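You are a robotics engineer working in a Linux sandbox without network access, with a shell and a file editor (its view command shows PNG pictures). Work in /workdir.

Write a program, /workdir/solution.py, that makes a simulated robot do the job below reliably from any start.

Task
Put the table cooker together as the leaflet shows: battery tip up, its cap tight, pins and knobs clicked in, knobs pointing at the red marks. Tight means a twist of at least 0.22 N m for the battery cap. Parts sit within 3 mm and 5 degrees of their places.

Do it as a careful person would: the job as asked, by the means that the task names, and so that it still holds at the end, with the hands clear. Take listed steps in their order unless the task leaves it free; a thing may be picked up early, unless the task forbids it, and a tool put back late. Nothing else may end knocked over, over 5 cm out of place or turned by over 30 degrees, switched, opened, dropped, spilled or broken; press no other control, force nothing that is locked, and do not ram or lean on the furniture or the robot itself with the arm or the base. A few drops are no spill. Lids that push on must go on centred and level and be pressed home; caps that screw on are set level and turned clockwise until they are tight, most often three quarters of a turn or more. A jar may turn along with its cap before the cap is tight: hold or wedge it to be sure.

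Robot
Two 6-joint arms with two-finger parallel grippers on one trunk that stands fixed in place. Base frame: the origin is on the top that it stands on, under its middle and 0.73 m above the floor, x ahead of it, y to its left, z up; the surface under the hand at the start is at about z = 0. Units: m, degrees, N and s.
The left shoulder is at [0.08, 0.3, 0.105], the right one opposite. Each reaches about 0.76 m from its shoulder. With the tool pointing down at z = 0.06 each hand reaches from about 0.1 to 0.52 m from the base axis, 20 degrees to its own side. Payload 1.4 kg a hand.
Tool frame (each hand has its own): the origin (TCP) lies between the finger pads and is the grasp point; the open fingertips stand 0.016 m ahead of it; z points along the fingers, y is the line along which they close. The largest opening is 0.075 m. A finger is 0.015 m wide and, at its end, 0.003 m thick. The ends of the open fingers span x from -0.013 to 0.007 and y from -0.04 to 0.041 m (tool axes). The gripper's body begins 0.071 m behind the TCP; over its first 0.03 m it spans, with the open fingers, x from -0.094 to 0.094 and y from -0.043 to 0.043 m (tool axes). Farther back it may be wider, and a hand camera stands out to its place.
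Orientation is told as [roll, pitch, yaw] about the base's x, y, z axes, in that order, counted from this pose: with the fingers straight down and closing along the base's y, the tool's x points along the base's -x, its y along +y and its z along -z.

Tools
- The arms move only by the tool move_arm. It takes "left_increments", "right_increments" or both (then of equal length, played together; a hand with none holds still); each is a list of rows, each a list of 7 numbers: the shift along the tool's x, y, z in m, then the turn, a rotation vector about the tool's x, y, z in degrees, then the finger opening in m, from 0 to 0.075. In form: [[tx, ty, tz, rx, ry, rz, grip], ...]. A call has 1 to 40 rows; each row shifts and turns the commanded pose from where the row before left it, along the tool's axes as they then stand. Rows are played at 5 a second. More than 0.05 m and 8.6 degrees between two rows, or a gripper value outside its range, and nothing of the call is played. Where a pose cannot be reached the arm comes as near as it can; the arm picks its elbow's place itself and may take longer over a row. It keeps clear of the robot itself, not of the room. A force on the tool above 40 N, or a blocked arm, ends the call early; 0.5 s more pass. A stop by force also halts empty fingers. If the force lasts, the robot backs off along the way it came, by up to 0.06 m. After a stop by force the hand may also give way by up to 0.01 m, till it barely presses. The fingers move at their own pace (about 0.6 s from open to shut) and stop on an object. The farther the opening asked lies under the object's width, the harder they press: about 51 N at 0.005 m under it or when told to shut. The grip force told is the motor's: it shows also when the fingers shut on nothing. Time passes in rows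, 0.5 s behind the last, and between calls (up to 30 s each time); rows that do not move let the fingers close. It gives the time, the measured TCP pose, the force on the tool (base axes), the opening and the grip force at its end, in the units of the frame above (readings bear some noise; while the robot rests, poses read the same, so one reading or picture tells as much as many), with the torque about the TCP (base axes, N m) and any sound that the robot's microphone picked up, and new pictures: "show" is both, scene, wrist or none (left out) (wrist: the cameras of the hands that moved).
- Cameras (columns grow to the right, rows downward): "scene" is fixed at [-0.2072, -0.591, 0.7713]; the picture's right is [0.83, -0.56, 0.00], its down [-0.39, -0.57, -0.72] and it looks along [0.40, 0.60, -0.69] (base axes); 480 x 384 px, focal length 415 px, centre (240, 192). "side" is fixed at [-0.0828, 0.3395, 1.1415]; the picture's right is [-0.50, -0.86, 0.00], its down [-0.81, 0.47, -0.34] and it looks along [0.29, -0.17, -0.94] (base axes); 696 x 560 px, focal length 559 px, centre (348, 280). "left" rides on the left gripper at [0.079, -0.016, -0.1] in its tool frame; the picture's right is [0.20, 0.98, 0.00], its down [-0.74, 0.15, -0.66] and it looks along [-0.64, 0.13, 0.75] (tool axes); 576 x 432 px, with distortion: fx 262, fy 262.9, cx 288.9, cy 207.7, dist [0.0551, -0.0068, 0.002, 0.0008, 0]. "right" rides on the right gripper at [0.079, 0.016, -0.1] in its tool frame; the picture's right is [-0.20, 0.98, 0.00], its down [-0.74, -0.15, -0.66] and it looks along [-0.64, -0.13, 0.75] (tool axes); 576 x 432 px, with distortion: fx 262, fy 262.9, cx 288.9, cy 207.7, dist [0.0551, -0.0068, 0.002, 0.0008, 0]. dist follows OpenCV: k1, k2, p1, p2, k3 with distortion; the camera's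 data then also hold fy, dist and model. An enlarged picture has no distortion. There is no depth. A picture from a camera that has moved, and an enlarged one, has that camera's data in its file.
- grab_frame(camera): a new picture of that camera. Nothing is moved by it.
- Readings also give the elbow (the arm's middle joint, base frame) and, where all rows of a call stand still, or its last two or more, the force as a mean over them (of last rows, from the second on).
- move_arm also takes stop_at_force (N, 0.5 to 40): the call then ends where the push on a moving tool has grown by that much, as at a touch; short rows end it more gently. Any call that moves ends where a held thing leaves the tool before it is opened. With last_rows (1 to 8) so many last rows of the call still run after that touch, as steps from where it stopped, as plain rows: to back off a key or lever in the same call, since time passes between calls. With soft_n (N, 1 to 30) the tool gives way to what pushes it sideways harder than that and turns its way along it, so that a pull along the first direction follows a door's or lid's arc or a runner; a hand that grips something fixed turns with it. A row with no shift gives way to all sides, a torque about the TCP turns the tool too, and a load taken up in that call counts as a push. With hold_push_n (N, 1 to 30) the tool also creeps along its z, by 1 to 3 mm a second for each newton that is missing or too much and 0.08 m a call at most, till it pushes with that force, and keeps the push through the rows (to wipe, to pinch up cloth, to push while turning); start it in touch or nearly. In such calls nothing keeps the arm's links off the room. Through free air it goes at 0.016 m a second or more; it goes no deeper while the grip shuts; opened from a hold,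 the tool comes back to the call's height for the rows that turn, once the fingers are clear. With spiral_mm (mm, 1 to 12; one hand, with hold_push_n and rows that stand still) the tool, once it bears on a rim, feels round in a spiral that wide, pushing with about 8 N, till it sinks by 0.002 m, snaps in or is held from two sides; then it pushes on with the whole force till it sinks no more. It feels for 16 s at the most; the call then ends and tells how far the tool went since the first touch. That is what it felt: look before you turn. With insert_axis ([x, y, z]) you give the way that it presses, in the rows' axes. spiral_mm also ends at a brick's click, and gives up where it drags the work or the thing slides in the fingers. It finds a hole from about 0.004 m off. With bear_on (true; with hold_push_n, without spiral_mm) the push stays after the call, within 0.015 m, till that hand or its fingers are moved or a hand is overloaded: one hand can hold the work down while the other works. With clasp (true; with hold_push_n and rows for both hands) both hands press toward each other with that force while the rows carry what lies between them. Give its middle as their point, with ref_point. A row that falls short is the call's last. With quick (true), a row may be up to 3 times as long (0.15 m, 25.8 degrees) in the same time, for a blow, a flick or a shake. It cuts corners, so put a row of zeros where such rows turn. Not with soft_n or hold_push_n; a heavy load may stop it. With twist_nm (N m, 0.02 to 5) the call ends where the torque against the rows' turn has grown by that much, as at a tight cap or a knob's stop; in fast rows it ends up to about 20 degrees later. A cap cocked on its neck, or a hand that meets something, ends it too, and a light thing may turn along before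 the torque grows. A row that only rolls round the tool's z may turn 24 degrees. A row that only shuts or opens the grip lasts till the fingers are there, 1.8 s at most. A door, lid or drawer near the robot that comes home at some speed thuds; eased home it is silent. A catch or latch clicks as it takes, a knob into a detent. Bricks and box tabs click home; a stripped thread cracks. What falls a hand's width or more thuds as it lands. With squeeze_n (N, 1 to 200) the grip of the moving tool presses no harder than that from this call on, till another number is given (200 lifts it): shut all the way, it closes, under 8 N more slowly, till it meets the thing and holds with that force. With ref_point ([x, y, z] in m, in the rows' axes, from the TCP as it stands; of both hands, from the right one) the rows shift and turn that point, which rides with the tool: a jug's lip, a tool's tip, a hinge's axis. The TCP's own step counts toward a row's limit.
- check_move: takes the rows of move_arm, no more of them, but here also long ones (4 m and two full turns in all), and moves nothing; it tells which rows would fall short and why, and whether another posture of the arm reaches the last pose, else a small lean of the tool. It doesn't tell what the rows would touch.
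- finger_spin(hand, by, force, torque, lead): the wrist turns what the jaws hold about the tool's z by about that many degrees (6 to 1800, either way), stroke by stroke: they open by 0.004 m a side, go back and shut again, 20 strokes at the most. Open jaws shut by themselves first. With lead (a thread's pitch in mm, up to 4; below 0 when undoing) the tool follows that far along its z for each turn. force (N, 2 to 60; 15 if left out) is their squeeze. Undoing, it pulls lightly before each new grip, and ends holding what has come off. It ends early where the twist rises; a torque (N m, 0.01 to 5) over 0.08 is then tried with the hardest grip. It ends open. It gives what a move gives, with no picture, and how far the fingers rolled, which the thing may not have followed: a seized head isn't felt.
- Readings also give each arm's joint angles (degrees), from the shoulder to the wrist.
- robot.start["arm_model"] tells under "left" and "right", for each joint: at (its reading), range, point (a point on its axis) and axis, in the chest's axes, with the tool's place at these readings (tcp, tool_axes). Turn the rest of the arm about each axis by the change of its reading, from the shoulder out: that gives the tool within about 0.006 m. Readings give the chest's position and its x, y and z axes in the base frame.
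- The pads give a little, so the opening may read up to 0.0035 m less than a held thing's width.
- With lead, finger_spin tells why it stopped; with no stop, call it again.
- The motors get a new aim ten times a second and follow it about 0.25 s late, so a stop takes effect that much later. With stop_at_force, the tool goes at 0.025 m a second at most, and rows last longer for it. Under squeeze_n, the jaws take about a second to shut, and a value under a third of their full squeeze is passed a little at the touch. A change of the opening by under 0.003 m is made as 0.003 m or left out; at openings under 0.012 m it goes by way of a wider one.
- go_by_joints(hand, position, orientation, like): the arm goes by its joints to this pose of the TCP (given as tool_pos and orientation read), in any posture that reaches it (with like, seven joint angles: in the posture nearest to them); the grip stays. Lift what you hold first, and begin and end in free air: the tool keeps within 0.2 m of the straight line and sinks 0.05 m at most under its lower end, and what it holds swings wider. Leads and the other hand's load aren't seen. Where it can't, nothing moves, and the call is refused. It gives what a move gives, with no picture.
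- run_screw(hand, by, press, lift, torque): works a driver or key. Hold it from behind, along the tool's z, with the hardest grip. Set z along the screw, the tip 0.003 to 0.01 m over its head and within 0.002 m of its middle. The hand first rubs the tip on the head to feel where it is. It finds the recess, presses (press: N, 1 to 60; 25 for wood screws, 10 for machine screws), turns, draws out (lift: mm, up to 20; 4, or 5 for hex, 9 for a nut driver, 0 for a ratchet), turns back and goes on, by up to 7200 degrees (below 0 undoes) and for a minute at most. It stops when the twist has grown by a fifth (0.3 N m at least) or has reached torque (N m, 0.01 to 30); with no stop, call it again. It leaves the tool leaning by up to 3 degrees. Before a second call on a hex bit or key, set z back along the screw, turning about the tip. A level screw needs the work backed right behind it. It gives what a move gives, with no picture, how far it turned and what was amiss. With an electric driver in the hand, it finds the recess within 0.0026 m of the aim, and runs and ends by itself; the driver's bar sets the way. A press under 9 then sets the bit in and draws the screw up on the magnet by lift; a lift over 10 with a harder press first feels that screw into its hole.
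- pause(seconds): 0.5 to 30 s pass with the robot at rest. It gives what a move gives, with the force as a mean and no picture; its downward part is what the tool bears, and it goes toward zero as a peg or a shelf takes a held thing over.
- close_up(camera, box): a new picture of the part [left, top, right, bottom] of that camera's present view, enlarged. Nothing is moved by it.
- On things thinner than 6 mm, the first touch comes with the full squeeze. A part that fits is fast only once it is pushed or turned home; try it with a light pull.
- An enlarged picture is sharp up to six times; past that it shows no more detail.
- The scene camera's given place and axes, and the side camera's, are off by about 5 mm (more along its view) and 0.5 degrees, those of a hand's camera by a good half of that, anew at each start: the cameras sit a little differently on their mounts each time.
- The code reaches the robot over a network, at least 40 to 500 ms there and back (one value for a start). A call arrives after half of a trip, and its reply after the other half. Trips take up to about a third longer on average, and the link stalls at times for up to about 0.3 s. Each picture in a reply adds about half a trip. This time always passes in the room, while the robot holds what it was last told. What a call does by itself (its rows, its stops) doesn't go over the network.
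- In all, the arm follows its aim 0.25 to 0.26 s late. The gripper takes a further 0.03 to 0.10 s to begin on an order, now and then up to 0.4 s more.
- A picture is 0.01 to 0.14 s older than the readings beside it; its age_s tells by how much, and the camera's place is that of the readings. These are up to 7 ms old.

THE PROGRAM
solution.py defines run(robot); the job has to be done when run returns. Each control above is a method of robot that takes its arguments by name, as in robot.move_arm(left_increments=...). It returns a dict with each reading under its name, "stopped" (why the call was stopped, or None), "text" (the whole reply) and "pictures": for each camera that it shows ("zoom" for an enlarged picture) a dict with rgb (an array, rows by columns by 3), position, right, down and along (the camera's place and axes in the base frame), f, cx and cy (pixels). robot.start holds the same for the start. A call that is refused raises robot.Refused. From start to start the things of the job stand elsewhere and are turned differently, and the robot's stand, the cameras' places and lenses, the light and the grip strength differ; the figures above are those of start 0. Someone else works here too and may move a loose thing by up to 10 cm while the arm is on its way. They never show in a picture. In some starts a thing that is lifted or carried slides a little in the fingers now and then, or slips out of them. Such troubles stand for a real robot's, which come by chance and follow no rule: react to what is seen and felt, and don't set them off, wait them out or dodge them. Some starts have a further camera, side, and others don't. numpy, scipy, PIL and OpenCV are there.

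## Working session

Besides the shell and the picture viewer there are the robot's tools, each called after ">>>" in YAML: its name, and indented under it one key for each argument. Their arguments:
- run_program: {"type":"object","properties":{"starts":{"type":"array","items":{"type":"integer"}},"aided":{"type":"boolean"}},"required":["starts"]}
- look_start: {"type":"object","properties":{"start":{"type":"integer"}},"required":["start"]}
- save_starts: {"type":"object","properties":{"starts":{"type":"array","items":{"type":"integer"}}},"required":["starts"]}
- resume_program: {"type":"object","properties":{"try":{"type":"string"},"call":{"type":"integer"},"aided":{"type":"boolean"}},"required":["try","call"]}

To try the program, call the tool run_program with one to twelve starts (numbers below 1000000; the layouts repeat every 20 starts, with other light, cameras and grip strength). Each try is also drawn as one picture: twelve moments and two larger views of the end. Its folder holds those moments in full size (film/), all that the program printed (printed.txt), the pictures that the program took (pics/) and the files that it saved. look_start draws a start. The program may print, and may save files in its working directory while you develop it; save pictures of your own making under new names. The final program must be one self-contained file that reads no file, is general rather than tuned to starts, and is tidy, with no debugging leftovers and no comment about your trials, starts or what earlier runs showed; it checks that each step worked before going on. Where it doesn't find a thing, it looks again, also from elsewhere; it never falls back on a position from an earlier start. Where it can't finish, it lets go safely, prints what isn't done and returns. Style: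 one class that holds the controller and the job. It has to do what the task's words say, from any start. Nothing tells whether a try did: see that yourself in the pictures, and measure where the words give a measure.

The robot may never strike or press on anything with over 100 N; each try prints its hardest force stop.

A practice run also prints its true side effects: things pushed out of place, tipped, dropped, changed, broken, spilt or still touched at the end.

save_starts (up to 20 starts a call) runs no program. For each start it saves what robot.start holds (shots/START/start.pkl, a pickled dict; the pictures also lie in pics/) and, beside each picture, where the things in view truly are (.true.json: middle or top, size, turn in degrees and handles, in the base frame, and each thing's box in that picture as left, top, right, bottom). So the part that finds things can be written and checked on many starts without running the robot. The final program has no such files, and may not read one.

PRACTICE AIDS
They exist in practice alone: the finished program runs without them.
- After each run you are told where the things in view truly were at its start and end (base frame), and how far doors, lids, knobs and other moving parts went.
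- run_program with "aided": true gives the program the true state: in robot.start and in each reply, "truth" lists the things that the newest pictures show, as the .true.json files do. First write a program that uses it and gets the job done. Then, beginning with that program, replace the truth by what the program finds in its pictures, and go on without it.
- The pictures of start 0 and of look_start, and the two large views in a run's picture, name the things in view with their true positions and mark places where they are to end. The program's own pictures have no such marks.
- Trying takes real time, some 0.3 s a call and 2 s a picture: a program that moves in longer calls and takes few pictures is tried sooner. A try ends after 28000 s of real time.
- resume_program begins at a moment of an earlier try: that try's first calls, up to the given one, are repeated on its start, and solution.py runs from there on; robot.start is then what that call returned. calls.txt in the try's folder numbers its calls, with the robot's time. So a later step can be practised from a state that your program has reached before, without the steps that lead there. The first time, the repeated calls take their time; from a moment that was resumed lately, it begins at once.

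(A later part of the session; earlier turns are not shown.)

```bash
cd /workdir/dev; cat src/7_survey.py src/8_search.py
```

```text
    # ------------------------------------------------------------ viewpoints

    def viewpoints(self, arm, targets, near, far, steep=40, count=60):
        """Free postures from which the camera sees one of the targets clear of the hand."""
        uniform, tries = self.random.uniform, 6000
        target = targets[self.random.integers(len(targets), size=tries)]
        rise = np.arcsin(uniform(np.sin(steep * DEG), 1, tries))
        eye = (pose(p=target) @ turn(2, uniform(-np.pi, np.pi, tries)) @ turn(1, np.pi / 2 + rise)
               @ shift(z=-uniform(near, far, tries)) @ turn(2, uniform(-np.pi, np.pi, tries))
               @ turn(0, uniform(-24, -8, tries) * DEG) @ turn(1, uniform(-15, 15, tries) * DEG))
        q, room = self.postures(arm, eye @ inv(arm.mount))
        good = np.flatnonzero(room > 4 * DEG)[:3 * count]
        if len(good):
            gap, height = self.clearance(arm, q[good], arm.grip, self.load(arm))
            good = good[(gap > .02) & (height > self.headroom)][:count]
        return q[good], eye[good]

    def visible(self, arm, q, points, skip=(), screened=True):
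        """Which points the hand's camera shows in a posture."""
        tool = forward(arm.root, q)
        eye = tool @ arm.mount
        shown = inside(arm.lens, project(arm.lens, apply(inv(eye), points)), 4)
        scenery = [(SHAPES[thing.kind], thing.T) for thing in self.things(skip)]
        scenery += [(finger_shapes(arm.grip) + [PALM], tool), (BASE_PLATES, np.eye(4))]
        if screened:
            scenery.append((self.room.screens, self.room.T @ shift(y=.008)))
        shown[shown] = in_sight(scenery, points[shown], eye[:3, 3])
        balls = np.vstack([self.robot_balls(arm), self.arm_balls(arm, q)[:-len(LINK_BALLS[-1])]])
        shown[shown] = clear_of_balls(balls, points[shown], eye[:3, 3])
        return shown

    # ------------------------------------------------------------ calibration

    def find_large(self, view, solids, slack):
        """Search a whole picture for the cooker or the rack; slack is the camera's doubt in degrees."""
        best = Record(score=0)
        for T in spot_large(view, solids):
            doubt = spread(8, (slack, slack, 5)) + spread(2, slack, inv(T) @ view.T)
            found = fit(view, solids, T, T, doubt, widths=(7, 5, 3, 2, 1.2), spacing=4)
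            found.score *= np.sqrt(likeness(view, solids, found.T))
            best = max(best, found, key=lambda f: f.score)
        return best

    def glimpse_cooker(self):
        """A first idea of the cooker's place, from the fixed cameras."""
        found = []
        for camera in ('scene', 'side'):
            if camera in self.robot.start['pictures']:
                picture = self.call('grab_frame', camera=camera)['pictures'][camera]
                view = make_view(picture, told_pose(picture))
                view.wood = wood_shade([view])
                found.append(self.find_large(view, SHAPES['cooker'], .6))
        best = max(found, key=lambda f: f.score)
        self.cooker.T = upright(best.T) if best.score > .3 else None

    def calibrate(self, arm):
        """Look at the cooker and the fingers from varied postures, to learn the arm's true geometry."""
        solids, visited = SHAPES['cooker'], [self.joints(arm)]
        marks = grid((-.08, .09), (-.16, .08), .04, TOP * MM + MM).reshape(-1, 3)
        for _ in range(14):
            if len(arm.cooker_sights) == 6:
                return
            known = self.cooker.T is not None
            targets = apply(self.cooker.T, marks) if known else grid((.2, .5), (0, .4), .05).reshape(-1, 3)
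            q, _ = self.viewpoints(arm, targets[[len(targets) // 2]], .2, .3 if arm is self.left else .5, 35)
            novelty = norm(q[:, None] - visited, axis=2).min(1)
            shown = np.array([self.visible(arm, p, targets).mean() for p in q])
            visited.append(q[np.argmax(np.minimum(novelty, 1.6) * np.minimum(shown, .85) ** 2)])
            self.travel(arm, visited[-1], 5)
            wide = self.wide_view(arm)
            self.sight_fingers(arm, wide)
            found = self.sight_cooker(arm, wide)
            if found:
                arm.cooker_sights.append((wide.reading, inv(wide.T) @ found.T, found.doubt))
                self.solve_calibration(found.T)
        if len(arm.cooker_sights) < 4:
            raise RuntimeError(f'the {arm.side} camera cannot make out the cooker')

    def wide_view(self, arm):
        view = self.picture(arm)
        self.wide_views.append(view)
        arm.wood = view.wood = wood_shade([v for v in self.wide_views if v.arm is arm][:6])
        return view

    def sight_fingers(self, arm, view):
        """Measure where the camera sits on the hand from the outline of the open fingers."""
        solids, T = finger_shapes(OPEN), self.tool(arm)
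        for _, start in slide(view, solids, T, 12, cell=2):
            found = fit(view, solids, start, T, spread(3, .3, arm.mount), widths=(4, 3, 2, 1.5, 1, 1), spacing=4)
            if found.score > .65:
                arm.finger_sights.append((inv(view.T) @ found.T, found.doubt))

    def sight_cooker(self, arm, view):
        """The cooker's pose as a camera that is not yet calibrated sees it."""
        solids, hand = SHAPES['cooker'], self.scenery(arm)[-1:]
        best = Record(score=0)
        if self.cooker.T is not None:
            doubt = spread(10, 2) + spread(5, 4, inv(self.cooker.T) @ view.T)
            for _, T in slide(view, solids, self.cooker.T, 42, hand, count=2):
                found = fit(view, solids, T, self.cooker.T, doubt, hand, (10, 7, 5, 3, 2, 1.2), 4)
                best = max(best, found, key=lambda f: f.score)
        if best.score < .6:
            best = self.find_large(view, solids, 3)
            if best.score < .3:
                return None
        close = self.picture(arm, corners(solids, best.T))
        found = fit(close, solids, best.T, best.T, spread(10, 3), hand, (4, 3, 2, 1.3, 1, 1))
        found.T = view.T @ inv(close.T) @ found.T
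        view.reading = close.reading
        return found if found.score > .55 else None

    def solve_calibration(self, seen):
        """Fit the joints' zeros, the mounts of cameras and arms and the cooker's place to all sights so far."""
        guess = upright(seen)
        per_arm = np.repeat([.6 * DEG, 2.3 * DEG, 3 * MM, .3 * DEG, 2.5 * MM, .6 * DEG], [3, 3, 3, 3, 3, 2])
        scale = np.r_[.1, .1, .2, per_arm, per_arm]

        def geometry(arm, zero, mount, home_error, lean):
            # The readings are nearly right about where the hand stands in its home posture.
            root = nudge(arm.told_root, np.r_[0, 0, 0, lean, 0])
            drift = (forward(root, arm.home + zero) - forward(arm.told_root, arm.home))[:3, 3]
            return zero, nudge(arm.told_mount, mount), pose(p=home_error - drift) @ root

        def unpack(x):
            x = x * scale
            return guess @ shift(*x[:2]) @ turn(2, x[2]), [
                geometry(arm, *np.split(own, [6, 12, 15])) for arm, own in zip(self.arms, x[3:].reshape(2, -1))]

        def stacked(sights, slack):
            *values, T, doubt = map(np.array, zip(*sights))
            doubt = doubt + [spread(*slack, inv(U)) for U in T]
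            return *values, T, inv(np.linalg.cholesky(doubt))

        cooker_sights = [a.cooker_sights and stacked(a.cooker_sights, (.5, .15)) for a in self.arms]
        finger_sights = [a.finger_sights and stacked(a.finger_sights, (.1, .02)) for a in self.arms]

        def misfit(x):
            cooker, arms = unpack(x)
            residuals = [x]
            for arm, (zero, mount, root), of_cooker, of_fingers in zip(self.arms, arms, cooker_sights, finger_sights):
                if of_cooker:
                    readings, T, whiten = of_cooker
                    error = offset(T, inv(forward(root, readings + zero) @ mount) @ cooker)
                    residuals.append((whiten @ error[..., None]).ravel())
                if of_fingers:
                    T, whiten = of_fingers
                    residuals.append((whiten @ offset(T, inv(mount))[..., None]).ravel())
            return np.concatenate(residuals)

        solution = least_squares(misfit, 0 * scale, loss='soft_l1', f_scale=2)
        self.cooker.T, arms = unpack(solution.x)
        for arm, geometry in zip(self.arms, arms):
            arm.zero, arm.mount, arm.root = geometry
        return solution.fun[len(scale):]

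    def prepare(self):
        """Draw both hands in and up, then calibrate both arms."""
        for arm in self.arms:
            self.glide(arm, [np.r_[arm.reading[0], PARK[1:]], arm.park], 0)
        self.glimpse_cooker()
        for arm in self.arms:
            self.calibrate(arm)

    # ------------------------------------------------------------ finding the things

    def open_table(self, view, screened=True):
        """Mask of the pixels in which nothing that is known hides the table."""
        pixels = grid((1.5, view.size[0]), (1.5, view.size[1]), 3)[..., :2]
        points = on_level(view, pixels, 3 * MM).reshape(-1, 3)
        free = apply(inv(self.room.T), points)[:, 0] > (-TABLE_DEPTH if self.room.screens else -.74)
        free[free] = self.visible(view.arm, view.reading + view.arm.zero, points[free], screened=screened)
        free = cv2.erode(free.reshape(pixels.shape[:2]).T.astype(np.uint8), np.ones((3, 3)))
        return cv2.resize(free, view.size, interpolation=cv2.INTER_NEAREST)

    def add_to_chart(self, view):
        """Enter a wide view in the chart of the table; tells how sharply it shows each cell, and which are wood."""
        rays = CELLS - view.T[:3, 3]
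        pixels = project(view, rays @ view.T[:3, :3])
        shown = inside(view, pixels, 4) & (sample(self.open_table(view, False), pixels) > 0)
        sharpness = shown * -rays[..., 2] / norm(rays, axis=2) ** 3 * .3 ** 2
        wood, blue = colour_at(view, pixels) == 0, sample(shades(view)[..., 2], pixels) - view.wood[2]
        self.chart += sharpness[..., None] ** 2 * np.stack([np.ones_like(blue), wood, blue], -1)
        return sharpness, wood

    def redraw_chart(self):
        """Chart all wide views anew; tells which cells are still worth a look."""
        self.chart[:], interest = 0, 1
        for view in self.wide_views:
            view.T = forward(view.arm.root, view.reading + view.arm.zero) @ view.arm.mount
            sharpness, wood = self.add_to_chart(view)
            interest = interest * np.exp(-3 * sharpness * cv2.erode(wood.astype(np.uint8), np.ones((3, 3))))
        return interest

    def measure_room(self):
        """Find the walls and the leaflets in the chart."""
        weight = self.chart[..., 0] + 1e-9
        corner = find_corner(self.chart[..., 2] / weight, weight > 1e-4)
        if corner is not None:
            paper = np.where(weight > 1e-4, 1 - self.chart[..., 1] / weight, .8)
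            self.room.T, self.room.screens = corner, WALLS + find_leaflets(paper, corner, self.cooker.T)

    def measure_clutter(self):
        """For each cell, the distance to what stands on the table and is no part of the job."""
        self.redraw_chart()
        self.measure_room()
        self.room.solids = self.room.screens or self.room.solids
        weight, wood, _ = np.moveaxis(self.chart, -1, 0)
        strange, cells = (weight > .01) & (wood < .15 * weight), CELLS.reshape(-1, 3)
        for solids, T in [(self.room.solids, self.room.T)] + [(SHAPES[t.kind], t.T) for t in self.things()]:
            strange &= (distance(solids, apply(inv(T), cells)) > .022).reshape(strange.shape)
        strange &= CELLS[..., 0] > self.room.T[0, 3] - TABLE_DEPTH
        strange = cv2.morphologyEx(strange.astype(np.uint8), cv2.MORPH_OPEN, np.ones((4, 4)))
        self.clutter = (np.minimum(cv2.distanceTransform(1 - strange, cv2.DIST_L2, 5), 99) - 1) * 5 * MM

    def missing(self):
        return [part for part in self.parts if part.T is None]

    def survey(self):
        """Find the walls, the rack, all parts and what else stands about."""
        interest = self.redraw_chart()
        self.measure_room()
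        self.search(interest + .02, self.parts)
        self.measure_clutter()
        self.wide_views, self.headroom = [], .075

    def search(self, interest, wanted):
        """Go from view to view, the most promising first, until the wanted parts are found."""
        arm, self.examined = self.left if self.parked(self.right) else self.right, []
        for _ in range(36):
            if self.room.screens and all(part.T is not None for part in wanted):
                return
            x, y, _ = np.moveaxis(CELLS @ self.room.T[:3, :3] - self.room.T[:3, 3] @ self.room.T[:3, :3], -1, 0)
            worth = interest / (1 + (norm(CELLS - self.cooker.T[:3, 3], axis=2) / .6) ** 8)
            worth *= (x < 0) & (y < 0) & (x > -TABLE_DEPTH) if self.room.screens else 1
            arm, q = self.best_view(worth, arm)
            self.travel(arm, q, 4)
            view = self.wide_view(arm)
            sharpness, wood = self.add_to_chart(view)
            if self.clutter is None:
                self.measure_room()
            self.name_blobs(view)
            interest = interest * np.exp(-np.where(wood, 3, .8) * np.minimum(sharpness, 1))

    def best_view(self, worth, busy):
        """The arm and posture that show the most of the cells that are worth a look."""
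        cells = CELLS.reshape(-1, 3)
        cells = cells[self.random.choice(len(cells), 1500, p=worth.ravel() / worth.sum())] + 2 * MM * Z
        cells = cells[in_sight([(SHAPES[t.kind], t.T) for t in self.things()] + [(BASE_PLATES, np.eye(4))]
                               + [(self.room.screens, self.room.T)], cells, 9 * Z)][:250]
        options = []
        for arm in self.arms:
            for q, eye in zip(*self.viewpoints(arm, cells, .2, .45, 45, 25)):
                rays = cells - eye[:3, 3]
                gain = self.visible(arm, q, cells) @ np.minimum(-rays[:, 2] ** 3 / norm(rays, axis=1) ** 5 * .1, 1)
                options.append((gain * (1 if arm is busy else .6), arm, q))
        return max(options, key=lambda option: option[0])[1:]

    def name_blobs(self, view):
        """Take a closer look at the unknown patches of colour that may be missing parts."""
        labels, found = np.where(self.open_table(view), colours(view), 0), []
        if self.rack.T is None and (labels == COLOURS.index('brown')).sum() > 300:
            self.find_rack(view)
        for group in (['brass', 'blue'], ['copper', 'red'], ['dark'], ['light'], ['light', 'dark']):
            for blob in blobs(view, np.isin(labels, [COLOURS.index(c) for c in group])):
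                blob.kinds = {kind for kind, (colour, width) in LOOKS.items() if colour in group
                              and .7 * width < blob.width < 1.3 * width + 7 * MM and blob.length < 1.5 * width + .06}
                found.append(blob)
        for blob in sorted(found, key=lambda blob: -blob.bare):
            wanted = blob.kinds & {part.kind for part in self.missing()}
            earlier = [seen_in is view for place, kinds, seen_in in self.examined
                       if wanted <= kinds and norm(place - blob.centre) < .3 * blob.width + 8 * MM]
            if wanted and not any(earlier) and len(earlier) < 3:
                box = blob.centre + (.6 * blob.length + .015) * np.vstack([np.eye(3), -np.eye(3)])
                found = self.identify(self.picture(view.arm, box), blob.centre, blob.kinds)
                self.examined.append((blob.centre, set(LOOKS) if found else blob.kinds, view))
                if found:
                    self.note(found.kind, laid_down(found.kind, found.T), found.merit)

    def note(self, kind, T, merit):
        """Enter a find; of two finds in one place the better one stands."""
        for part in self.things([self.cooker, self.rack]):
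            pairs = (kind, T, part.kind, part.T), (part.kind, part.T, kind, T)
            if any(distance(SHAPES[a], apply(inv(A) @ B, middle_of(b)[None]))[0] < -MM for a, A, b, B in pairs) or (
                    part.kind == kind and norm((part.T - T)[:3, 3]) < .02):
                if part.done or part.merit > merit:
                    return
                part.T = None
        for part in [part for part in self.missing() if part.kind == kind][:1]:
            part.T, part.merit = T, merit

    def find_rack(self, view):
        rough = self.find_large(view, FULL_RACK, .5)
        if rough.score > .3:
            starts = rough.T @ shift(np.arange(-1, 2) * RACK_PITCH)
            close = self.picture(view.arm, np.vstack([corners(FULL_RACK, T) for T in starts]))
            found = max((fit(close, FULL_RACK, T, upright(T), spread((9, 9, 2), (.7, .7, 4)), self.scenery(view.arm),
                             (7, 5, 3, 2, 1.3, 1)) for T in starts), key=lambda f: f.score)
            ends = apply(found.T, [(x, 0, .06) for x in 2.3 * RACK_PITCH * np.array([-1, 1])])
            if found.score > .62 and self.visible(view.arm, self.joints(view.arm), ends).all():
                self.rack.T = upright(found.T)
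                for T in self.rack.T @ RACK_SLOTS:
                    self.note('pot rest', T, 1)

    def identify(self, view, centre, kinds):
        """Which of the kinds of part lies at the centre, and how."""
        pixel, finds = project(view, apply(inv(view.T), centre)), []
        for kind in sorted(kinds):
            middles = apply(poses := lying_poses(kind), middle_of(kind)[None])[:, 0]
            guesses = [pose(p=on_level(view, pixel, middle[2]) - middle) @ T for T, middle in zip(poses, middles)]
            finds.append(self.match(view, kind, guesses, .1 * LOOKS[kind][1] + .012, self.scenery(view.arm)))
        best = max(finds, key=lambda found: found.merit)
        whole = inside(view, project(view, apply(inv(view.T) @ best.T, SKINS[best.kind][:, :3]))).mean()
        return best if best.merit > (.6 if best.kind in PINS else .52) and whole > .75 else None

    def match(self, view, kind, guesses, reach, scenery, doubt=None):
        """The best fit of a part within reach of the guessed poses; by default it rests at their height."""
        solids, middle, eye = SHAPES[kind], middle_of(kind), view.T[:3, 3]
        pixels = reach * view.f[0] / norm(apply(guesses[0], middle) - eye)
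        starts = [(score, T, guess) for guess in guesses
                  for score, T in slide(view, solids, guess, pixels, scenery, count=1 + (len(guesses) < 3))]
        best = Record(kind=kind, T=guesses[0], merit=0)
        for _, T, guess in sorted(starts, key=lambda start: -start[0])[:4]:
            old, ray = apply(guess, middle), apply(T, middle) - eye
            if doubt is None:
                T = pose(p=eye + ray * (old - eye)[2] / ray[2] - old) @ guess
                slack = spread((10, 10, 2.5), (.7, .7, 15), inv(T) @ pose(p=apply(T, middle)))
                slack += spread(0, (3, 3, 0), pose(p=middle)) * (kind in PINS)
                found = fit(view, solids, T, T, slack, scenery, (7, 5, 3, 2, 1.5, 1.3))
            else:
                found = fit(view, solids, pose(p=eye + ray - old) @ guess, guess, doubt, scenery, (7, 5, 3, 2, 1.5, 1.3))
            found.kind, found.merit = kind, found.score * np.sqrt(likeness(view, solids, found.T, scenery))
            best = max(best, found, key=lambda f: f.merit)
        return best
```

```bash
cd /workdir/dev; cat src/9a_plan.py src/9b_handle.py
```

```text
    # ------------------------------------------------------------ planning

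    def site(self, part, T, role, grasps=None):
        """A place where a part is picked up ('source'), put down ('stage') or put in ('seat')."""
        low = apply(T, SKINS[part.kind][:, :3])[:, 2].min()
        rise = FITS[part.kind][0] * MM + .025 if role == 'seat' or low > 2 * MM else .04
        poses, grasps = symmetries(part.kind, T), grasps or GRASPS[part.kind]
        if role == 'stage' and len(poses) > 4:
            poses = poses[::3]
        tools = poses @ np.array([grasp.T for grasp in grasps])[:, None]
        costs = np.full((2, *tools.shape[:2]), np.inf)
        for arm, cost in zip(self.arms, costs):
            room = np.min([self.postures(arm, U)[1] for U in (tools, shift(z=rise) @ tools, raised(tools, rise))], 0)
            sight = (tools @ arm.mount)[..., :3, 3] - apply(T, middle_of(part.kind))
            steepness = np.arcsin(sight[..., 2] / norm(sight, axis=-1))
            cost[:] = (np.maximum(1.6 - room / (10 * DEG), 0) ** 2 + 4 * (1 + tools[..., 2, 2]) ** 2
                       + np.maximum(2 - steepness / (22 * DEG), 0) ** 2 * (2 if role == 'seat' else .5)
                       + np.array([grasp.cost for grasp in grasps])[:, None] / 2)
            upright_only = part.kind == 'cap' and role == 'seat' and len(grasps) > 1
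            cost[(room < 2.5 * DEG) | (tools[..., 2, 2] > (-.999 if upright_only else -.4))] = np.inf
        return Record(part=part, T=T, role=role, rise=rise, poses=poses, grasps=grasps, tools=tools, costs=costs,
                      checked=np.zeros(costs.shape, bool))

    def check_site(self, site, a, g):
        """Add the cost of near misses to the best unchecked ways for one arm and grasp; tells if any was due."""
        costs, checked = site.costs[a, g], site.checked[a, g]
        if checked[costs.argmin()] or costs.min() == np.inf:
            return False
        due = [k for k in np.argsort(costs) if not checked[k] and costs[k] < np.inf][:6]
        tools = raised(site.tools[g, due][:, None], np.array([0, .3, .65, 1]) * site.rise)
        costs[due] += self.crowding(self.arms[a], tools, site.grasps[g].opening, site.part)
        checked[due] = True
        return True

    def crowding(self, arm, tools, opening, part):
        """For rows of tool poses, a cost for how near hand and arm come to anything but the part."""
        other, fingers = self.other(arm), 2 * len(FINGER_BALLS)
        reading, other.reading = other.reading, other.park - other.zero
        gap, height = self.gaps(arm, inverse(arm.root, tools.reshape(-1, 4, 4))[0], opening, skip=[part])
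        other.reading = reading
        tips, rest, low, high = [values.reshape(len(tools), -1).min(1) for values in (
            gap[:, :fingers], gap[:, fingers:], height[:, :fingers], height[:, fingers:])]
        rest = np.minimum(rest, high)
        cost = np.maximum(1 - tips / .008, 0) ** 2 * 2 + np.maximum(1 - rest / .025, 0) ** 2 * 3
        return np.where((tips > 0) & (rest > 2 * MM) & (low > -.5 * MM), cost, np.inf)

    def stages(self, part, grasps=None):
        """Free places to put a part down on its way."""
        if part.kind == 'pot rest':
            free = [T for T in (*(self.rack.T @ RACK_SLOTS), *(self.cooker.T @ other.seat for other in self.parts
                                                                if other.kind == part.kind and other is not part))
                    if all(norm((T - thing.T)[:3, 3]) > .015 for thing in self.things())]
            return [self.site(part, T, 'seat', grasps) for T in free]
        spots, radius = grid((.1, .56), (-.34, .66), .03, 5 * MM).reshape(-1, 3), max(LOOKS[part.kind][1] / 2, .02)
        room = np.minimum(self.room_at(spots, [part]), ball_gap(np.c_[spots, 0 * spots[:, 0]], POLE)) - radius
        spots = spots[room > .018][np.argsort(-np.minimum(room[room > .018], .05), kind='stable')]
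        poses = [T for T in lying_poses(part.kind) if part.kind not in PINS or abs(T[2, 2]) < .1]
        poses = poses[::5] if part.kind in KNOBS else poses[::2]
        spots = spots[self.random.permutation(len(spots))[:600 // len(poses)]]
        return [self.site(part, shift(*spot[:2]) @ T, 'stage', grasps) for spot in spots for T in poses]

    def cheapest(self, chains, limit=np.inf):
        """The cheapest chain of sites with, for each of its legs, the arm and the grasp; checked as far as needed."""
        def legs(chain):
            return [first.costs.min(2) + second.costs.min(2) for first, second in zip(chain, chain[1:])]

        totals = np.array([sum(leg.min() for leg in legs(chain)) for chain in chains] + [limit])
        for _ in range(2500):
            k = len(chains) - totals[::-1].argmin()
            if k == len(chains):
                return None
            ways = [np.unravel_index(leg.argmin(), leg.shape) for leg in legs(chains[k])]
            total = sum(leg.min() for leg in legs(chains[k]))
            if total <= totals[k] and not any(self.check_site(site, *way) for j, way in enumerate(ways)
                                              for site in chains[k][j:j + 2]):
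                (a, g), (source, target) = ways[0], chains[k][:2]
                ends = [site.costs[a, g].argmin() for site in (source, target)]
                return Record(cost=total, arm=self.arms[a], grasp=source.grasps[g], source=source,
                              target=target, take=source.poses[ends[0]], put=target.poses[ends[1]],
                              final=len(chains[k]) == 2)
            totals[k] = total
        return None

    def plan(self, part):
        """The next move of a part, or of its twin: to its seat, or to a place from which that is easier."""
        twins = [twin for twin in self.parts if twin.kind == part.kind and not twin.done and twin.T is not None]
        chains = [(self.site(twin, twin.T, 'source'), self.site(twin, self.cooker.T @ part.seat, 'seat'))
                  for twin in twins]
        direct = self.cheapest(chains)
        if direct and direct.cost < DETOUR + 1:
            return direct
        source, seat = chains[0] if part.kind != 'pot rest' else chains[-1]
        return self.cheapest([(source, stage, seat) for stage in self.stages(source.part)],
                             direct.cost - DETOUR if direct else np.inf) or direct

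    def plan_held(self, arm, to_seat):
        """A move for the part in the hand as it really sits there: to its seat, or else to any free place."""
        part, grasps = arm.part, [Record(**{**vars(arm.grasp), 'T': inv(arm.hold)})]
        costs = np.array([[[0 if holder is arm else np.inf]] for holder in self.arms])
        hand = Record(part=part, grasps=grasps, poses=[None], costs=costs, checked=costs >= 0)
        move = to_seat and self.cheapest([(hand, self.site(part, self.cooker.T @ part.seat, 'seat', grasps))])
        if not move:
            move = self.cheapest([(hand, stage) for stage in self.stages(part, grasps)])
            if not move:
                raise RuntimeError(f'there is no place to put the {part.name} down')
            move.final = False
        return move

    # ------------------------------------------------------------ measuring at close range

    def zoom(self, arm, kind, T, margin):
        """An enlarged view of a thing and its surroundings."""
        around = margin * np.vstack([np.eye(3), -np.eye(3)])
        return self.picture(arm, (apply(T, SKINS[kind][:, :3])[:, None] + around).reshape(-1, 3))

    def sight_part(self, arm, part, T, reach):
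        """Where a loose part that should be near T is; None if it is not there."""
        view = self.zoom(arm, part.kind, T, reach)
        found = self.match(view, part.kind, look_alikes(part.kind, T), reach, self.scenery(arm, [part]))
        return found.T if found.merit > .42 else None

    def sight_load(self, arm):
        """Measure how the part sits in the fingers, where it may have swung or slid."""
        kind, pads = arm.part.kind, shift(z=.012)
        view = self.zoom(arm, kind, self.tool(arm) @ arm.hold, .01)
        tool, hand = self.tool(arm), self.scenery(arm, [arm.part])[-1:]
        doubt = spread((3, .5, 3), (3, 6, 2), inv(arm.hold) @ pads)
        found = self.match(view, kind, [tool @ arm.hold], .008, hand, doubt)
        if found.merit < .62:
            swings = [turn(0, a * DEG) @ turn(1, b * DEG) for a in (-8, 0, 8) for b in range(-24, 25, 8)]
            again = self.match(view, kind, tool @ pads @ np.array(swings) @ inv(pads) @ arm.hold, .01, hand, doubt)
            found = again if again.merit > found.merit + .06 else found
        if found.merit < .35:
            raise RuntimeError(f'the {kind} is not in the hand as it should be')
        arm.hold = inv(tool) @ found.T

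    def sight_seat(self, arm, seat, kind):
        """Where a seat is, as this camera sees the cooker and what is already on it."""
        def together(things):
            return [s for thing in things for s in moved(SHAPES[thing.kind], inv(self.cooker.T) @ thing.T)]

        built = [self.cooker] + [part for part in self.parts if part.done and part.kind != 'battery']
        view = self.zoom(arm, kind, seat, max(.075 - np.ptp(SKINS[kind][:, 0]) / 2, .015))
        solids, scenery, frame = together(built), self.scenery(arm, built), inv(self.cooker.T) @ seat
        starts = [T for _, T in slide(view, solids, self.cooker.T, .07 * view.f[0], scenery, count=2)]
        rough = max((fit(view, solids, T, self.cooker.T, spread(6, .8, frame), scenery, (7, 5, 3, 2, 1.3))
                     for T in starts), key=lambda f: f.score, default=None)
        if not rough or rough.score < .35:
            raise RuntimeError('the seat is not to be seen')
        # Pan, guard and rests have play, so the last word goes to what holds the part.
        hosts = [thing for thing in built if (thing.kind == 'wind guard' if kind == 'pot rest' else thing.kind not in LOOSE)]
        scenery.append((together([thing for thing in built if thing.kind in LOOSE and
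                                  not any(thing is host for host in hosts)]), rough.T))
        doubt = spread((1, 1, .4), (.15, .15, .7), frame)
        return fit(view, together(hosts), rough.T, rough.T, doubt, scenery, (4, 3, 2, 1.3, 1)).T @ frame

    # ------------------------------------------------------------ picking up

    def pick(self, move):
        """Take a part as planned; tells whether it is in the hand."""
        arm, part, grasp, rise = move.arm, move.source.part, move.grasp, move.source.rise
        within = inv(part.T) @ move.take
        arm.grip = grasp.opening
        self.travel(arm, inverse(arm.root, raised(move.take @ grasp.T, rise))[0], 4)
        seen = self.sight_part(arm, part, part.T, .022)
        if self.has_moved(part, part.T, seen):
            return False
        target = seen @ within @ grasp.T
        self.ease(arm, raised(target, .7 * rise), speed=.05, rows=2)
        error = self.settle(arm, raised(target, 2 * MM), 2.5 * MM, 2)
        earlier, seen = seen, self.sight_part(arm, part, seen, .008)
        if self.has_moved(part, earlier, seen) or norm(error[:3]) > 4 * MM:
            self.withdraw(arm, rise)
            return False
        self.settle(arm, seen @ within @ grasp.T, .8 * MM, 2)
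        self.set_grip(arm, 0)
        if not -4 * MM < self.opening(arm) - grasp.width < 2 * MM:
            self.set_grip(arm, grasp.opening)
            self.withdraw(arm, rise)
            return False
        arm.part, arm.grasp, arm.hold = part, grasp, inv(self.tool(arm)) @ seen @ within
        self.withdraw(arm, rise)
        self.sight_load(arm)
        return True

    def has_moved(self, part, expected, seen):
        """Whether a part is gone from where it was expected, which is then noted."""
        if seen is not None:
            middle = pose(p=middle_of(part.kind))
            error = offset(expected @ middle, seen @ middle)
            if norm(error[:3]) < .014 and norm(error[3:]) < 8 * DEG:
                return False
        part.T = None if seen is None else laid_down(part.kind, seen)
        return True

    def withdraw(self, arm, rise):
        """Lift the held part straight up, or draw the open fingers off it."""
        tool = self.tool(arm)
        self.ease(arm, shift(z=rise) @ tool if arm.part else raised(tool, rise), speed=.04, rows=2)

    # ------------------------------------------------------------ putting down and putting in

    def put(self, move):
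        """Bring the held part to its planned place and let go of it there."""
        arm, site, part = move.arm, move.target, move.arm.part
        self.travel(arm, inverse(arm.root, shift(z=site.rise) @ move.put @ inv(arm.hold))[0], 4)
        if site.role == 'stage':
            self.set_down(arm, move.put)
        else:
            self.insert(arm, move.put)
        part.T = move.put
        self.let_go(arm)
        if part.kind == 'cap' and site.role == 'seat':
            self.tighten(arm)
        self.withdraw(arm, site.rise)
        if site.role == 'seat':
            self.check_seat(arm, part, move.final)

    def height(self, arm, place):
        """How far the held part is above a place."""
        return (self.tool(arm) @ arm.hold - place)[2, 3]

    def lower(self, arm, place, height, **options):
        """Aim the held part at a height above a place; tells how high it stays."""
        self.ease(arm, shift(z=height) @ place @ inv(arm.hold), **options)
        return self.height(arm, place)

    def set_down(self, arm, place):
        """Lower the held part until the table bears it."""
        self.sight_load(arm)
        self.settle(arm, shift(z=.012) @ place @ inv(arm.hold), 1.5 * MM, 2)
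        for height in np.arange(6, -20, -4) * MM:
            if self.lower(arm, place, height, rows=5) > height + 2.5 * MM:
                return

    def relax(self, arm):
        """Take the strain off the hand."""
        self.move(arm, interpolate(arm.aim, arm.reading + arm.sag, .01, 3 * DEG))

    def let_go(self, arm):
        self.relax(arm)
        self.set_grip(arm, arm.grasp.opening)
        arm.part = None

    def insert(self, arm, seat):
        """Line the held part up over its seat and ease it home."""
        kind = arm.part.kind
        engage, push = FITS[kind][0] * MM, FITS[kind][1]
        for _ in range(3):
            for gap, tolerance in ((8 * MM, 2 * MM), (3 * MM, .5 * MM)):
                self.sight_load(arm)
                seen = self.sight_seat(arm, seat, kind)
                self.settle(arm, shift(z=engage + gap) @ seen @ inv(arm.hold), tolerance)
            height = self.feed(arm, seen, engage)
            aside = norm((self.tool(arm) @ arm.hold - seen)[:2, 3])
            if height < max(engage - 4 * MM, 2 * MM) and aside < 3.5 * MM and (not push or self.press(arm, push)):
                return
            self.lower(arm, seen, engage + .012, speed=.04)
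        raise RuntimeError(f'the {kind} does not go in')

    def feed(self, arm, seat, engage):
        """Ease the held part down, feeling round where it is held up; tells how high it stays."""
        height, felt = engage + 3 * MM, False
        for _ in range(10):
            aim = max(height - (8 * MM if height > engage - 4 * MM else .015), -3 * MM)
            before, height = height, self.lower(arm, seat, aim, speed=.012)
            if height < 1 * MM or aim == -3 * MM and height < engage - 3 * MM and before - height < .5 * MM:
                break
            if before - height < .5 * MM:
                if felt:
                    break
                height, felt = self.feel_round(arm, seat, height), True
        return height

    def feel_round(self, arm, seat, height):
        """Bear lightly on the rim and go round in widening rings until the part sinks."""
        angles = np.arange(18) * 2 * np.pi / 17
        for radius in np.array([1.5, 3, 4.5, 6]) * MM:
            ring = shift(radius * np.cos(angles), radius * np.sin(angles), height - 4 * MM) @ seat @ inv(arm.hold)
            self.shake_along(arm, ring, np.full(len(ring), 2.6))
            if self.height(arm, seat) < height - 1.5 * MM:
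                break
        return self.height(arm, seat)

    def press(self, arm, push):
        """Push the held part straight down, harder and harder; tells whether it clicked."""
        for force in np.arange(6, push + 1, 4):
            if 'click' in self.reply['text'].lower():
                break
            q = self.joints(arm)
            aim = arm.reading + arm.sag - force * jacobian(arm.root, q)[2] / STIFFNESS
            self.move(arm, np.vstack([interpolate(arm.aim, aim, .006, 2 * DEG)[1:], aim, aim]))
        self.relax(arm)
        return True

    def tighten(self, arm):
        """Screw the cap down."""
        for _ in range(3):
            reply = self.call('finger_spin', hand=arm.side, by=720, force=15, torque=.3, lead=2)
            break
        arm.aim, arm.grip = arm.reading, OPEN

    def check_seat(self, arm, part, final):
        """Measure a part that was put in; it is done if it sits right."""
        seat = self.sight_seat(arm, part.T, part.kind)
        view = self.zoom(arm, part.kind, seat, .012)
        drift = seat @ inv(part.T)
        scenery = [(S, drift @ T) for S, T in self.scenery(arm, [part])[:-1]] + self.scenery(arm)[-1:]
        found = self.match(view, part.kind, [seat], .008, scenery, spread(2, 3))
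        error = offset(seat, found.T)
        if found.merit < .35:
            part.T = None
        elif norm(error[:3]) > 2.5 * MM or norm(error[3:]) > 4 * DEG:
            part.T = nudge(part.T, error)
        else:
            part.T, part.done = nudge(part.T, error * [1, 1, 0, 0, 0, 1] * (part.kind in LOOSE)), final
        return Record(error=error * np.repeat([1e3, 1 / DEG], 3), merit=found.merit)

    # ------------------------------------------------------------ the job

    def recover(self):
        """After a mishap: note what was lost, get clear, and put down what is still held."""
        for arm in self.arms:
            if arm.part and self.opening(arm) < max(arm.grasp.width - 4 * MM, .8 * MM):
                arm.part.T = arm.part = None
            if not self.parked(arm):
                with suppress(RuntimeError):
                    self.relax(arm)
                    self.withdraw(arm, .03)
            if arm.part:
                self.put(self.plan_held(arm, False))

    def advance(self, part):
        """Take a part one move nearer to its seat."""
        if part.T is None:
            self.search(np.ones(CELLS.shape[:2]), [part])
        move = self.plan(part) if part.T is not None else None
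        if move is None:
            return False
        twin = move.source.part
        twin.T, part.T, move.source.part = part.T, twin.T, part
        if self.pick(move):
            slip = offset(move.arm.hold, inv(move.grasp.T))
            if norm(slip[:3]) > 5 * MM or norm(slip[3:]) > 6 * DEG:
                move = self.plan_held(move.arm, move.final)
            self.put(move)
        return True

    def fit_part(self, part):
        """Get one part to its seat, trying again where something goes amiss."""
        for _ in range(5):
            try:
                if part.done or not self.advance(part):
                    return
            except RuntimeError:
                self.recover()
```

```bash
cd /workdir/dev; cat dev_run.py debug.py lg.py ovl.py pl2.py; cat ../solution.py; ls ../runs
```

```text
from debug import *
import glob,json
class D(Debug):
    FITS=False
    TRACE=('fit_part','pick','put','sight_part','sight_seat','insert','feed','feel_round','press','tighten','check_seat','set_down','search','recover','advance')
    def solve_calibration(s,seen):
        r=super().solve_calibration(seen);s.log('CAL',P(s.cooker.T),'rms',np.sqrt((r*r).mean()).round(2),'max',abs(r).max().round(1))
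    def match(s,view,kind,*a):
        f=super().match(view,kind,*a)
        if s.clutter is not None: s.log(f'match {kind} v{view.n} merit {f.merit:.2f} score {getattr(f,"score",0):.2f}')
        return f
    def traced(s,name,f):
        return super().traced(name,f) if name not in('pick','put') else (lambda m:super(D,s).traced(name,lambda:f(m))())
    def plan(s,part):
        t=time.process_time();m=super().plan(part)
        s.log('PLAN',part.name,'NONE' if m is None else f"{m.arm.side} final={m.final} c{m.cost:.1f} t{np.arccos(-m.grasp.T[2,2])/DEG*np.sign(-m.grasp.T[2,0]):.0f} {P(m.take)} -> {P(m.put)}",f'cpu {time.process_time()-t:.0f}');return m
    def settle(s,arm,target,*a):
        n=s.n;e=super().settle(arm,target,*a);s.log(f'settle x{s.n-n}',e*UN,'sag',arm.sag/DEG);return e
    def ease(s,arm,target,**k):
        super().ease(arm,target,**k)
        if sys._getframe(1).f_code.co_name=='settle': q=inverse(arm.root,target)[0];s.log('EASE',arm.side,q/DEG,(s.joints(arm)-q)/DEG,arm.sag/DEG,dead_band(q)/DEG,bool(arm.part))
    def lower(s,arm,place,h,**k):
        r=super().lower(arm,place,h,**k);s.log(f'lower {h*1e3:.1f} -> {r*1e3:.1f}',offset(place,s.tool(arm)@arm.hold)*UN,'F',s.reply[arm.side+'_contact_force']);return r
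    def sight_load(s,arm):
        h=arm.hold;r=super().sight_load(arm);G=inv(arm.grasp.T)
        s.log('load change',offset(h,arm.hold)*UN,'vs plan (tool)',(arm.hold-G)[:3,3]*1e3,'opening',round(s.opening(arm)*1e3,1));return r
    def set_grip(s,arm,o):
        super().set_grip(arm,o);s.log('grip',round(o*1e3,1),round(s.opening(arm)*1e3,1),s.reply[arm.side+'_gripper_force'])
    def move(s,arm,aims,**k):
        super().move(arm,aims,**k)
        if sys._getframe(1).f_code.co_name=='press': s.log('press F',s.reply[arm.side+'_contact_force'],'z',round(s.tool(arm)[2,3]*1e3,2),'lead',(arm.aim-arm.reading)/DEG)
    def call(s,control,**k):
        r=CookerJob.call(s,control,**k);s.n+=1
        if r.get('stopped'): s.log('STOPPED',r['stopped'])
        extra={a:b for a,b in r.items() if not a.startswith(('left_','right_','chest','pictures','text','truth','clock','stopped','left j','right j','taken','stops so')) and 'times;' not in a}
        if extra: s.log('EXTRA',extra)
        if control=='finger_spin': s.log('SPIN',repr([l for l in r['text'].split('\n') if not l.startswith(('left_','right_','chest'))]))
        return r
def run(robot):
    cfg=json.load(open('/workdir/dev/cfg.json'));start=int(os.getcwd().split('start')[1].split('_')[0])
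    if cfg.get('from'):
        j=load(glob.glob(f'/workdir/runs/{cfg["from"][0]}*start{start}')[0]+f'/ck_{cfg["from"][1]}.pkl',D,robot);j.reply=dict(j.reply,**robot.start)
        for p,(k,x,y,z,a) in zip(j.parts,STEPS):
            p.seat=shift(x*MM,y*MM,z*MM)@turn(2,a*DEG)
            if k in PINS and p.T is not None: p.T=laid_down(k,p.T)
    else: j=D(robot)
    try:
        if not cfg.get('from'): j.prepare();j.survey();j.checkpoint('survey')
        for p in j.things(): j.log('FOUND',short(p))
        for i,p in enumerate(j.parts):
            if p.done or cfg.get('only') and i not in cfg['only']: continue
            j.fit_part(p);j.checkpoint(f'{i:02d}')
    except Exception: j.log(traceback.format_exc());print(traceback.format_exc()[-300:])
    print('not done:',[p.name for p in j.parts if not p.done]);j.flush()
"""development wrapper: logs, overlays, checkpoints"""
import sys,os,time,pickle,traceback,functools,subprocess
os.environ.setdefault('OMP_NUM_THREADS','1');os.environ.setdefault('OPENBLAS_NUM_THREADS','1')
import job
from job import *
cv2.setNumThreads(1)
np.set_printoptions(precision=2,suppress=True,linewidth=220)
PAL=np.array([(200,160,110),(255,255,255),(0,0,0),(255,255,0),(255,120,0),(255,0,0),(0,0,255),(130,70,60)],np.uint8)
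UN=np.array([1e3]*3+[1/DEG]*3)
def gam(a,g=.65): return (255*(a/255.)**g).astype(np.uint8)
def draw(view,solids,T,scenery=(),im=None,col=(0,255,0),px=8):
    if im is None: im=gam(view.rgb)
    for u,v in model_edges(view,solids,T,scenery,px).pixels-.5: cv2.circle(im,(int(u*16),int(v*16)),9,col,-1,cv2.LINE_AA,4)
    return im
def P(T): return f'[{T[0,3]*1e3:.1f} {T[1,3]*1e3:.1f} {T[2,3]*1e3:.1f} yaw {yaw_of(T)/DEG:.1f} tilt {np.arccos(np.clip(T[2,2],-1,1))/DEG:.1f}]'
def short(x):
    if isinstance(x,Record):
        if hasattr(x,'side'): return x.side
        if hasattr(x,'name'): return x.name+(P(x.T) if x.T is not None else '')
        if hasattr(x,'rgb'): return f'view{getattr(x,"n","")}'
        if hasattr(x,'score'): return f'fit({x.score:.2f} {P(x.T) if hasattr(x,"T") else ""})'
        return 'rec('+','.join(f'{k}={short(v)}' for k,v in vars(x).items())+')'
    if isinstance(x,np.ndarray): return P(x) if x.shape==(4,4) else str(x) if x.size<13 else f'arr{x.shape}'
    if isinstance(x,(list,tuple)): return '('+','.join(map(short,x))+')' if len(x)<7 else f'list{len(x)}'
    if isinstance(x,float): return f'{x:.4g}'
    return str(x)
def slim(v):
    for k in('tones','labels'): setattr(v,k,None)
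    v.blurred={};return v
def fatten(v): v.tones=np.log(v.rgb.astype(np.float32)+20);return v
class Debug(CookerJob):
    TRACE=()
    def __init__(s,robot,state=None):
        s.n=0;s.f=open('log.txt','a');s.depth=0;s.t0=time.time();s.shown=None;os.makedirs('ov',exist_ok=True)
        if state is None: super().__init__(robot)
        else:
            s.__dict__.update(state);s.robot=robot
            for v in s.wide_views: fatten(v)
        if not hasattr(job,'fit0'): job.fit0=job.fit
        def fit(view,solids,T,prior,doubt,scenery=(),*a,**k):
            f=job.fit0(view,solids,T,prior,doubt,scenery,*a,**k);name=next((k for k,v in SHAPES.items() if v is solids),'other')
            if s.FITS: s.log(f'fit {name} v{getattr(view,"n","")} {f.score:.2f} {P(f.T)} d={offset(prior,f.T)*UN}')
            if hasattr(view,'n'):
                if s.shown is None or s.shown[0] is not view: s.flush();s.shown=(view,{})
                key=(name,tuple((f.T[:3,3]*30).round()))
                if key not in s.shown[1] or s.shown[1][key][0]<f.score: s.shown[1][key]=(f.score,solids,f.T,scenery)
            return f
        job.fit=fit
        for name in s.TRACE: setattr(s,name,s.traced(name,getattr(s,name)))
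    FITS=True
    def flush(s):
        if s.shown:
            v,F=s.shown;im=gam(v.rgb)
            for (sc,S,T,sce),col in zip(sorted(F.values(),key=lambda f:-f[0]),[(0,255,0),(255,0,255),(0,255,255)]): draw(v,S,T,sce,im,col)
            cv2.putText(im,str(v.n),(4,16),0,.55,(255,0,0),2);cv2.imwrite(f'ov/{v.n:04d}.jpg',im[:,:,::-1],[1,92]);s.shown=None
    def traced(s,name,f):
        def g(*a,**k):
            s.log(f'> {name} '+' '.join(map(short,a))+' '+' '.join(f'{x}={short(y)}' for x,y in k.items()));s.depth+=1;t=time.process_time()
            try: r=f(*a,**k)
            except Exception as e: s.depth-=1;s.log(f'! {name}: {e!r}');raise
            s.depth-=1;t=time.process_time()-t
            if r is not None or t>3: s.log(f'< {name} {short(r)} cpu {t:.1f}')
            return r
        return g
    def log(s,*a): print(f'{s.n:4d} '+' '*s.depth+' '.join(map(str,a)),file=s.f,flush=True)
    def call(s,control,**k):
        r=super().call(control,**k);s.n+=1
        t=r.get('text','')
        if r.get('stopped'): s.log('STOPPED',r['stopped'])
        if control in('finger_spin',) or 'sound' in t.lower() or 'heard' in t.lower(): s.log('TEXT',{a:b for a,b in r.items() if not a.startswith(('left_','right_','chest','pictures','text','truth'))})
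        return r
    def picture(s,arm,points=None):
        v=super().picture(arm,points);v.n=s.n;s.flush();s.shown=(v,{})
        if s.clutter is not None:
            os.makedirs('snap',exist_ok=True);st={k:x for k,x in s.__dict__.items() if k not in('robot','f','shown','depth','t0','examined','chart','wide_views') and not callable(x)};st['reply']={k:x for k,x in s.reply.items() if k!='pictures'};st['wide_views']=[]
            pickle.dump((st,slim(Record(**vars(v)))),open(f'snap/{s.n:04d}.pkl','wb'))
        return v
    def checkpoint(s,name):
        keep=[(v,v.tones,v.labels,v.blurred) for v in s.wide_views]
        for v in s.wide_views: slim(v)
        st={k:v for k,v in s.__dict__.items() if k not in('robot','f','shown','depth','t0','examined') and not callable(v)};st['reply']={k:v for k,v in s.reply.items() if k!='pictures'}
        pickle.dump(st,open(f'ck_{name}.pkl','wb'));s.log('CHECKPOINT',name,f'real {time.time()-s.t0:.0f} cpu {time.process_time():.0f} clock {s.reply["clock"]}')
        for v,a,b,c in keep: v.tones,v.labels,v.blurred=a,b,c
def load(path,cls=Debug,robot=None): return cls(robot,pickle.load(open(path,'rb')))
def chart_image(j,f=2):
    w=j.chart[...,0]+1e-9;im=np.stack([j.chart[...,1]/w*255,j.chart[...,1]/w*255,255*(w>1e-6)],-1);C=CELLS.reshape(-1,3)+.004*Z
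    for S,T,c in [(j.room.screens,j.room.T,(255,0,0))]+[(SHAPES[t.kind],t.T,(0,200,0)) for t in j.things()]:
        m=(distance(S,apply(inv(T),C))<.003).reshape(w.shape);im[m]=.4*im[m]+.6*np.array(c)
    if j.clutter is not None: im[j.clutter<0]=(255,0,255)
    return cv2.resize(im[::-1,::-1].astype(np.uint8),None,fx=f,fy=f,interpolation=0)
def snap(run,n,cls=Debug):
    import glob
    st,v=pickle.load(open(glob.glob(f'/workdir/runs/{run}')[0]+f'/snap/{n:04d}.pkl','rb'));j=cls(None,st);fatten(v);j.picture=lambda arm,points=None:v;return j,v
import sys,glob,re
"""lg.py RUN [first last] [-v]: compact log"""
d=glob.glob(f'/workdir/runs/{sys.argv[1]}')[0];A=[a for a in sys.argv[2:] if a[0]!='-'];a,b=(int(A[0]),int(A[1])) if A else (0,9999);v='-v' in sys.argv
last=''
for l in open(d+'/log.txt'):
    m=re.match(r'\s*(\d+) \s*(.*)',l)
    if not m or not a<=int(m[1])<=b: continue
    t=re.sub(r' +',' ',m[2]).replace('[ ','[');t=re.sub(r' cpu [\d.]+$','',t)
    if re.match("EXTRA {'(taken|stops so)|TEXT",t): continue
    t=t.replace('hand out of reach, approached as far as the arm can','OOR');t=re.sub(r'stopped in row.*limit at|\(the readings.*','',t)
    if v:
        if re.match('FOUND|> sight|EASE|CAL|CHECK|> (adv|pick|put|feed|insert|check|press|feel|set_d)|< (adv|put|fit_p|feed)',t): continue
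        t=re.sub(r' sag .*','',t)
    else:
        if not re.match('PLAN|< check_seat|! |STOPPED|TEXT|EXTRA|< pick False|< feel|> search|< sight_part None',t): continue
        if t.startswith('!') and t.split(':',1)[1]==last: continue
        if t.startswith('!'): last=t.split(':',1)[1]
        else: last=''
        t=re.sub(r' \[.*-> .*','',t) if t.startswith('PLAN') else t.replace('< check_seat rec(error=','chk ').replace('RuntimeError','')
    print(m[1],t[:200],end='\n' if v else ' | ')
print()
import sys,glob,cv2;sys.path.insert(0,'/workdir/dev')
from show import sheet
"""ovl.py RUN s:n s:n ..."""
F=[min(glob.glob(f'/workdir/runs/{sys.argv[1]}*start{a.split(":")[0]}/ov/*.jpg'),key=lambda f:abs(int(f[-8:-4])+.1-int(a.split(":")[1]))) for a in sys.argv[2:]];w=576 if len(F)<4 else 432
sheet([cv2.imread(f)[:,:,::-1] for f in F],'/tmp/a.png',min(len(F),1750//w),(w,w*3//4))
import sys,os,glob;sys.path.insert(0,'/workdir/dev');os.chdir('/tmp')
from debug import *
def why(j,site,top=4):
    p=site.part;c0=site.costs.copy();R=[]
    for a,g in np.argwhere(site.costs.min(2)<np.inf):
        while j.check_site(site,a,g): pass
        k=site.costs[a,g].argmin() if site.costs[a,g].min()<np.inf else c0[a,g].argmin();G=GRASPS[p.kind][g];arm=j.arms[a];o=j.other(arm);o.reading=o.park-o.zero
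        q=inverse(arm.root,shift(z=np.array([0,.3,.65,1])*site.rise)@site.tools[g,k])[0];gap,h=j.gaps(arm,q,G.opening,skip=[p]);F=2*len(FINGER_BALLS)
        R.append((min(site.costs[a,g,k],90+c0[a,g,k]),f"{arm.side[0]} t{np.arccos(-G.T[2,2])/DEG*np.sign(-G.T[2,0]):.0f} c{site.costs[a,g,k]:.1f}({c0[a,g,k]:.1f}) tip{gap[:,:F].min()*1e3:.1f} body{gap[:,F:].min()*1e3:.0f}#{gap[:,F:].min(0).argmin()} h{h[:,:F].min()*1e3:.1f}/{h[:,F:].min()*1e3:.0f}"))
    print('  ',p.kind,site.role,(site.T[:2,3]*1e3).round(),' | '.join(r for _,r in sorted(R)[:top]))
if __name__=='__main__':
  for arg in sys.argv[2:]:
    s,i=map(int,arg.split(':'));j=load(glob.glob(f'/workdir/runs/{sys.argv[1]}*start{s}')[0]+'/ck_survey.pkl');print(s)
    for n,(p,(k,x,y,z,a)) in enumerate(zip(j.parts,STEPS)):
        p.seat=shift(x*MM,y*MM,z*MM)@turn(2,a*DEG);p.T=laid_down(k,p.T) if k in PINS else p.T
        if n<i: p.T=j.cooker.T@p.seat;p.done=True
    p=j.parts[i];why(j,j.site(p,p.T,'source'));why(j,j.site(p,j.cooker.T@p.seat,'seat'),6 if p.kind in PINS else 3)
import sys;sys.path.insert(0,'/workdir/dev')
from dev_run import run
002_start3
003_start16
004_start2
004_start3
005_start16
006_start13
007_start2
008_start16
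009_start16
010_start13
010_start16
010_start2
010_start8
011_start0
011_start19
011_start3
011_start5
012_start0
012_start19
012_start5
012_start7
013_start20
013_start21
013_start22
013_start24
013_start26
013_start29
014_start21
015_start21
016_start41
016_start43
016_start47
016_start50
```

```bash
cd /workdir; ls; ls runs/016_start47 | head -40; ls runs/016_start47/film; ls *.png dev/*.png 2>/dev/null | head -30; cat runs/016_start47/calls.txt | head -5; nproc; free -g
```

```text
dev
pics
runs
shots
solution.py
start0
calls.txt
ck_00.pkl
ck_01.pkl
ck_02.pkl
ck_03.pkl
ck_04.pkl
ck_05.pkl
ck_06.pkl
ck_07.pkl
ck_08.pkl
ck_09.pkl
ck_10.pkl
ck_11.pkl
ck_survey.pkl
film
film.png
log.txt
ov
pics
printed.txt
snap
solution.py
00_0s.png
01_58s.png
02_155s.png
03_259s.png
04_527s.png
05_819s.png
06_1131s.png
07_1402s.png
08_1922s.png
09_2369s.png
10_3071s.png
11_3359s.png
1 4.6 s move_arm
2 9.2 s move_arm
3 9.2 s grab_frame
4 10.3 s grab_frame
5 16.3 s move_arm
2
               total        used        free      shared  buff/cache   available
Mem:               3           0           2           0           0           3
Swap:              0           0           0
```

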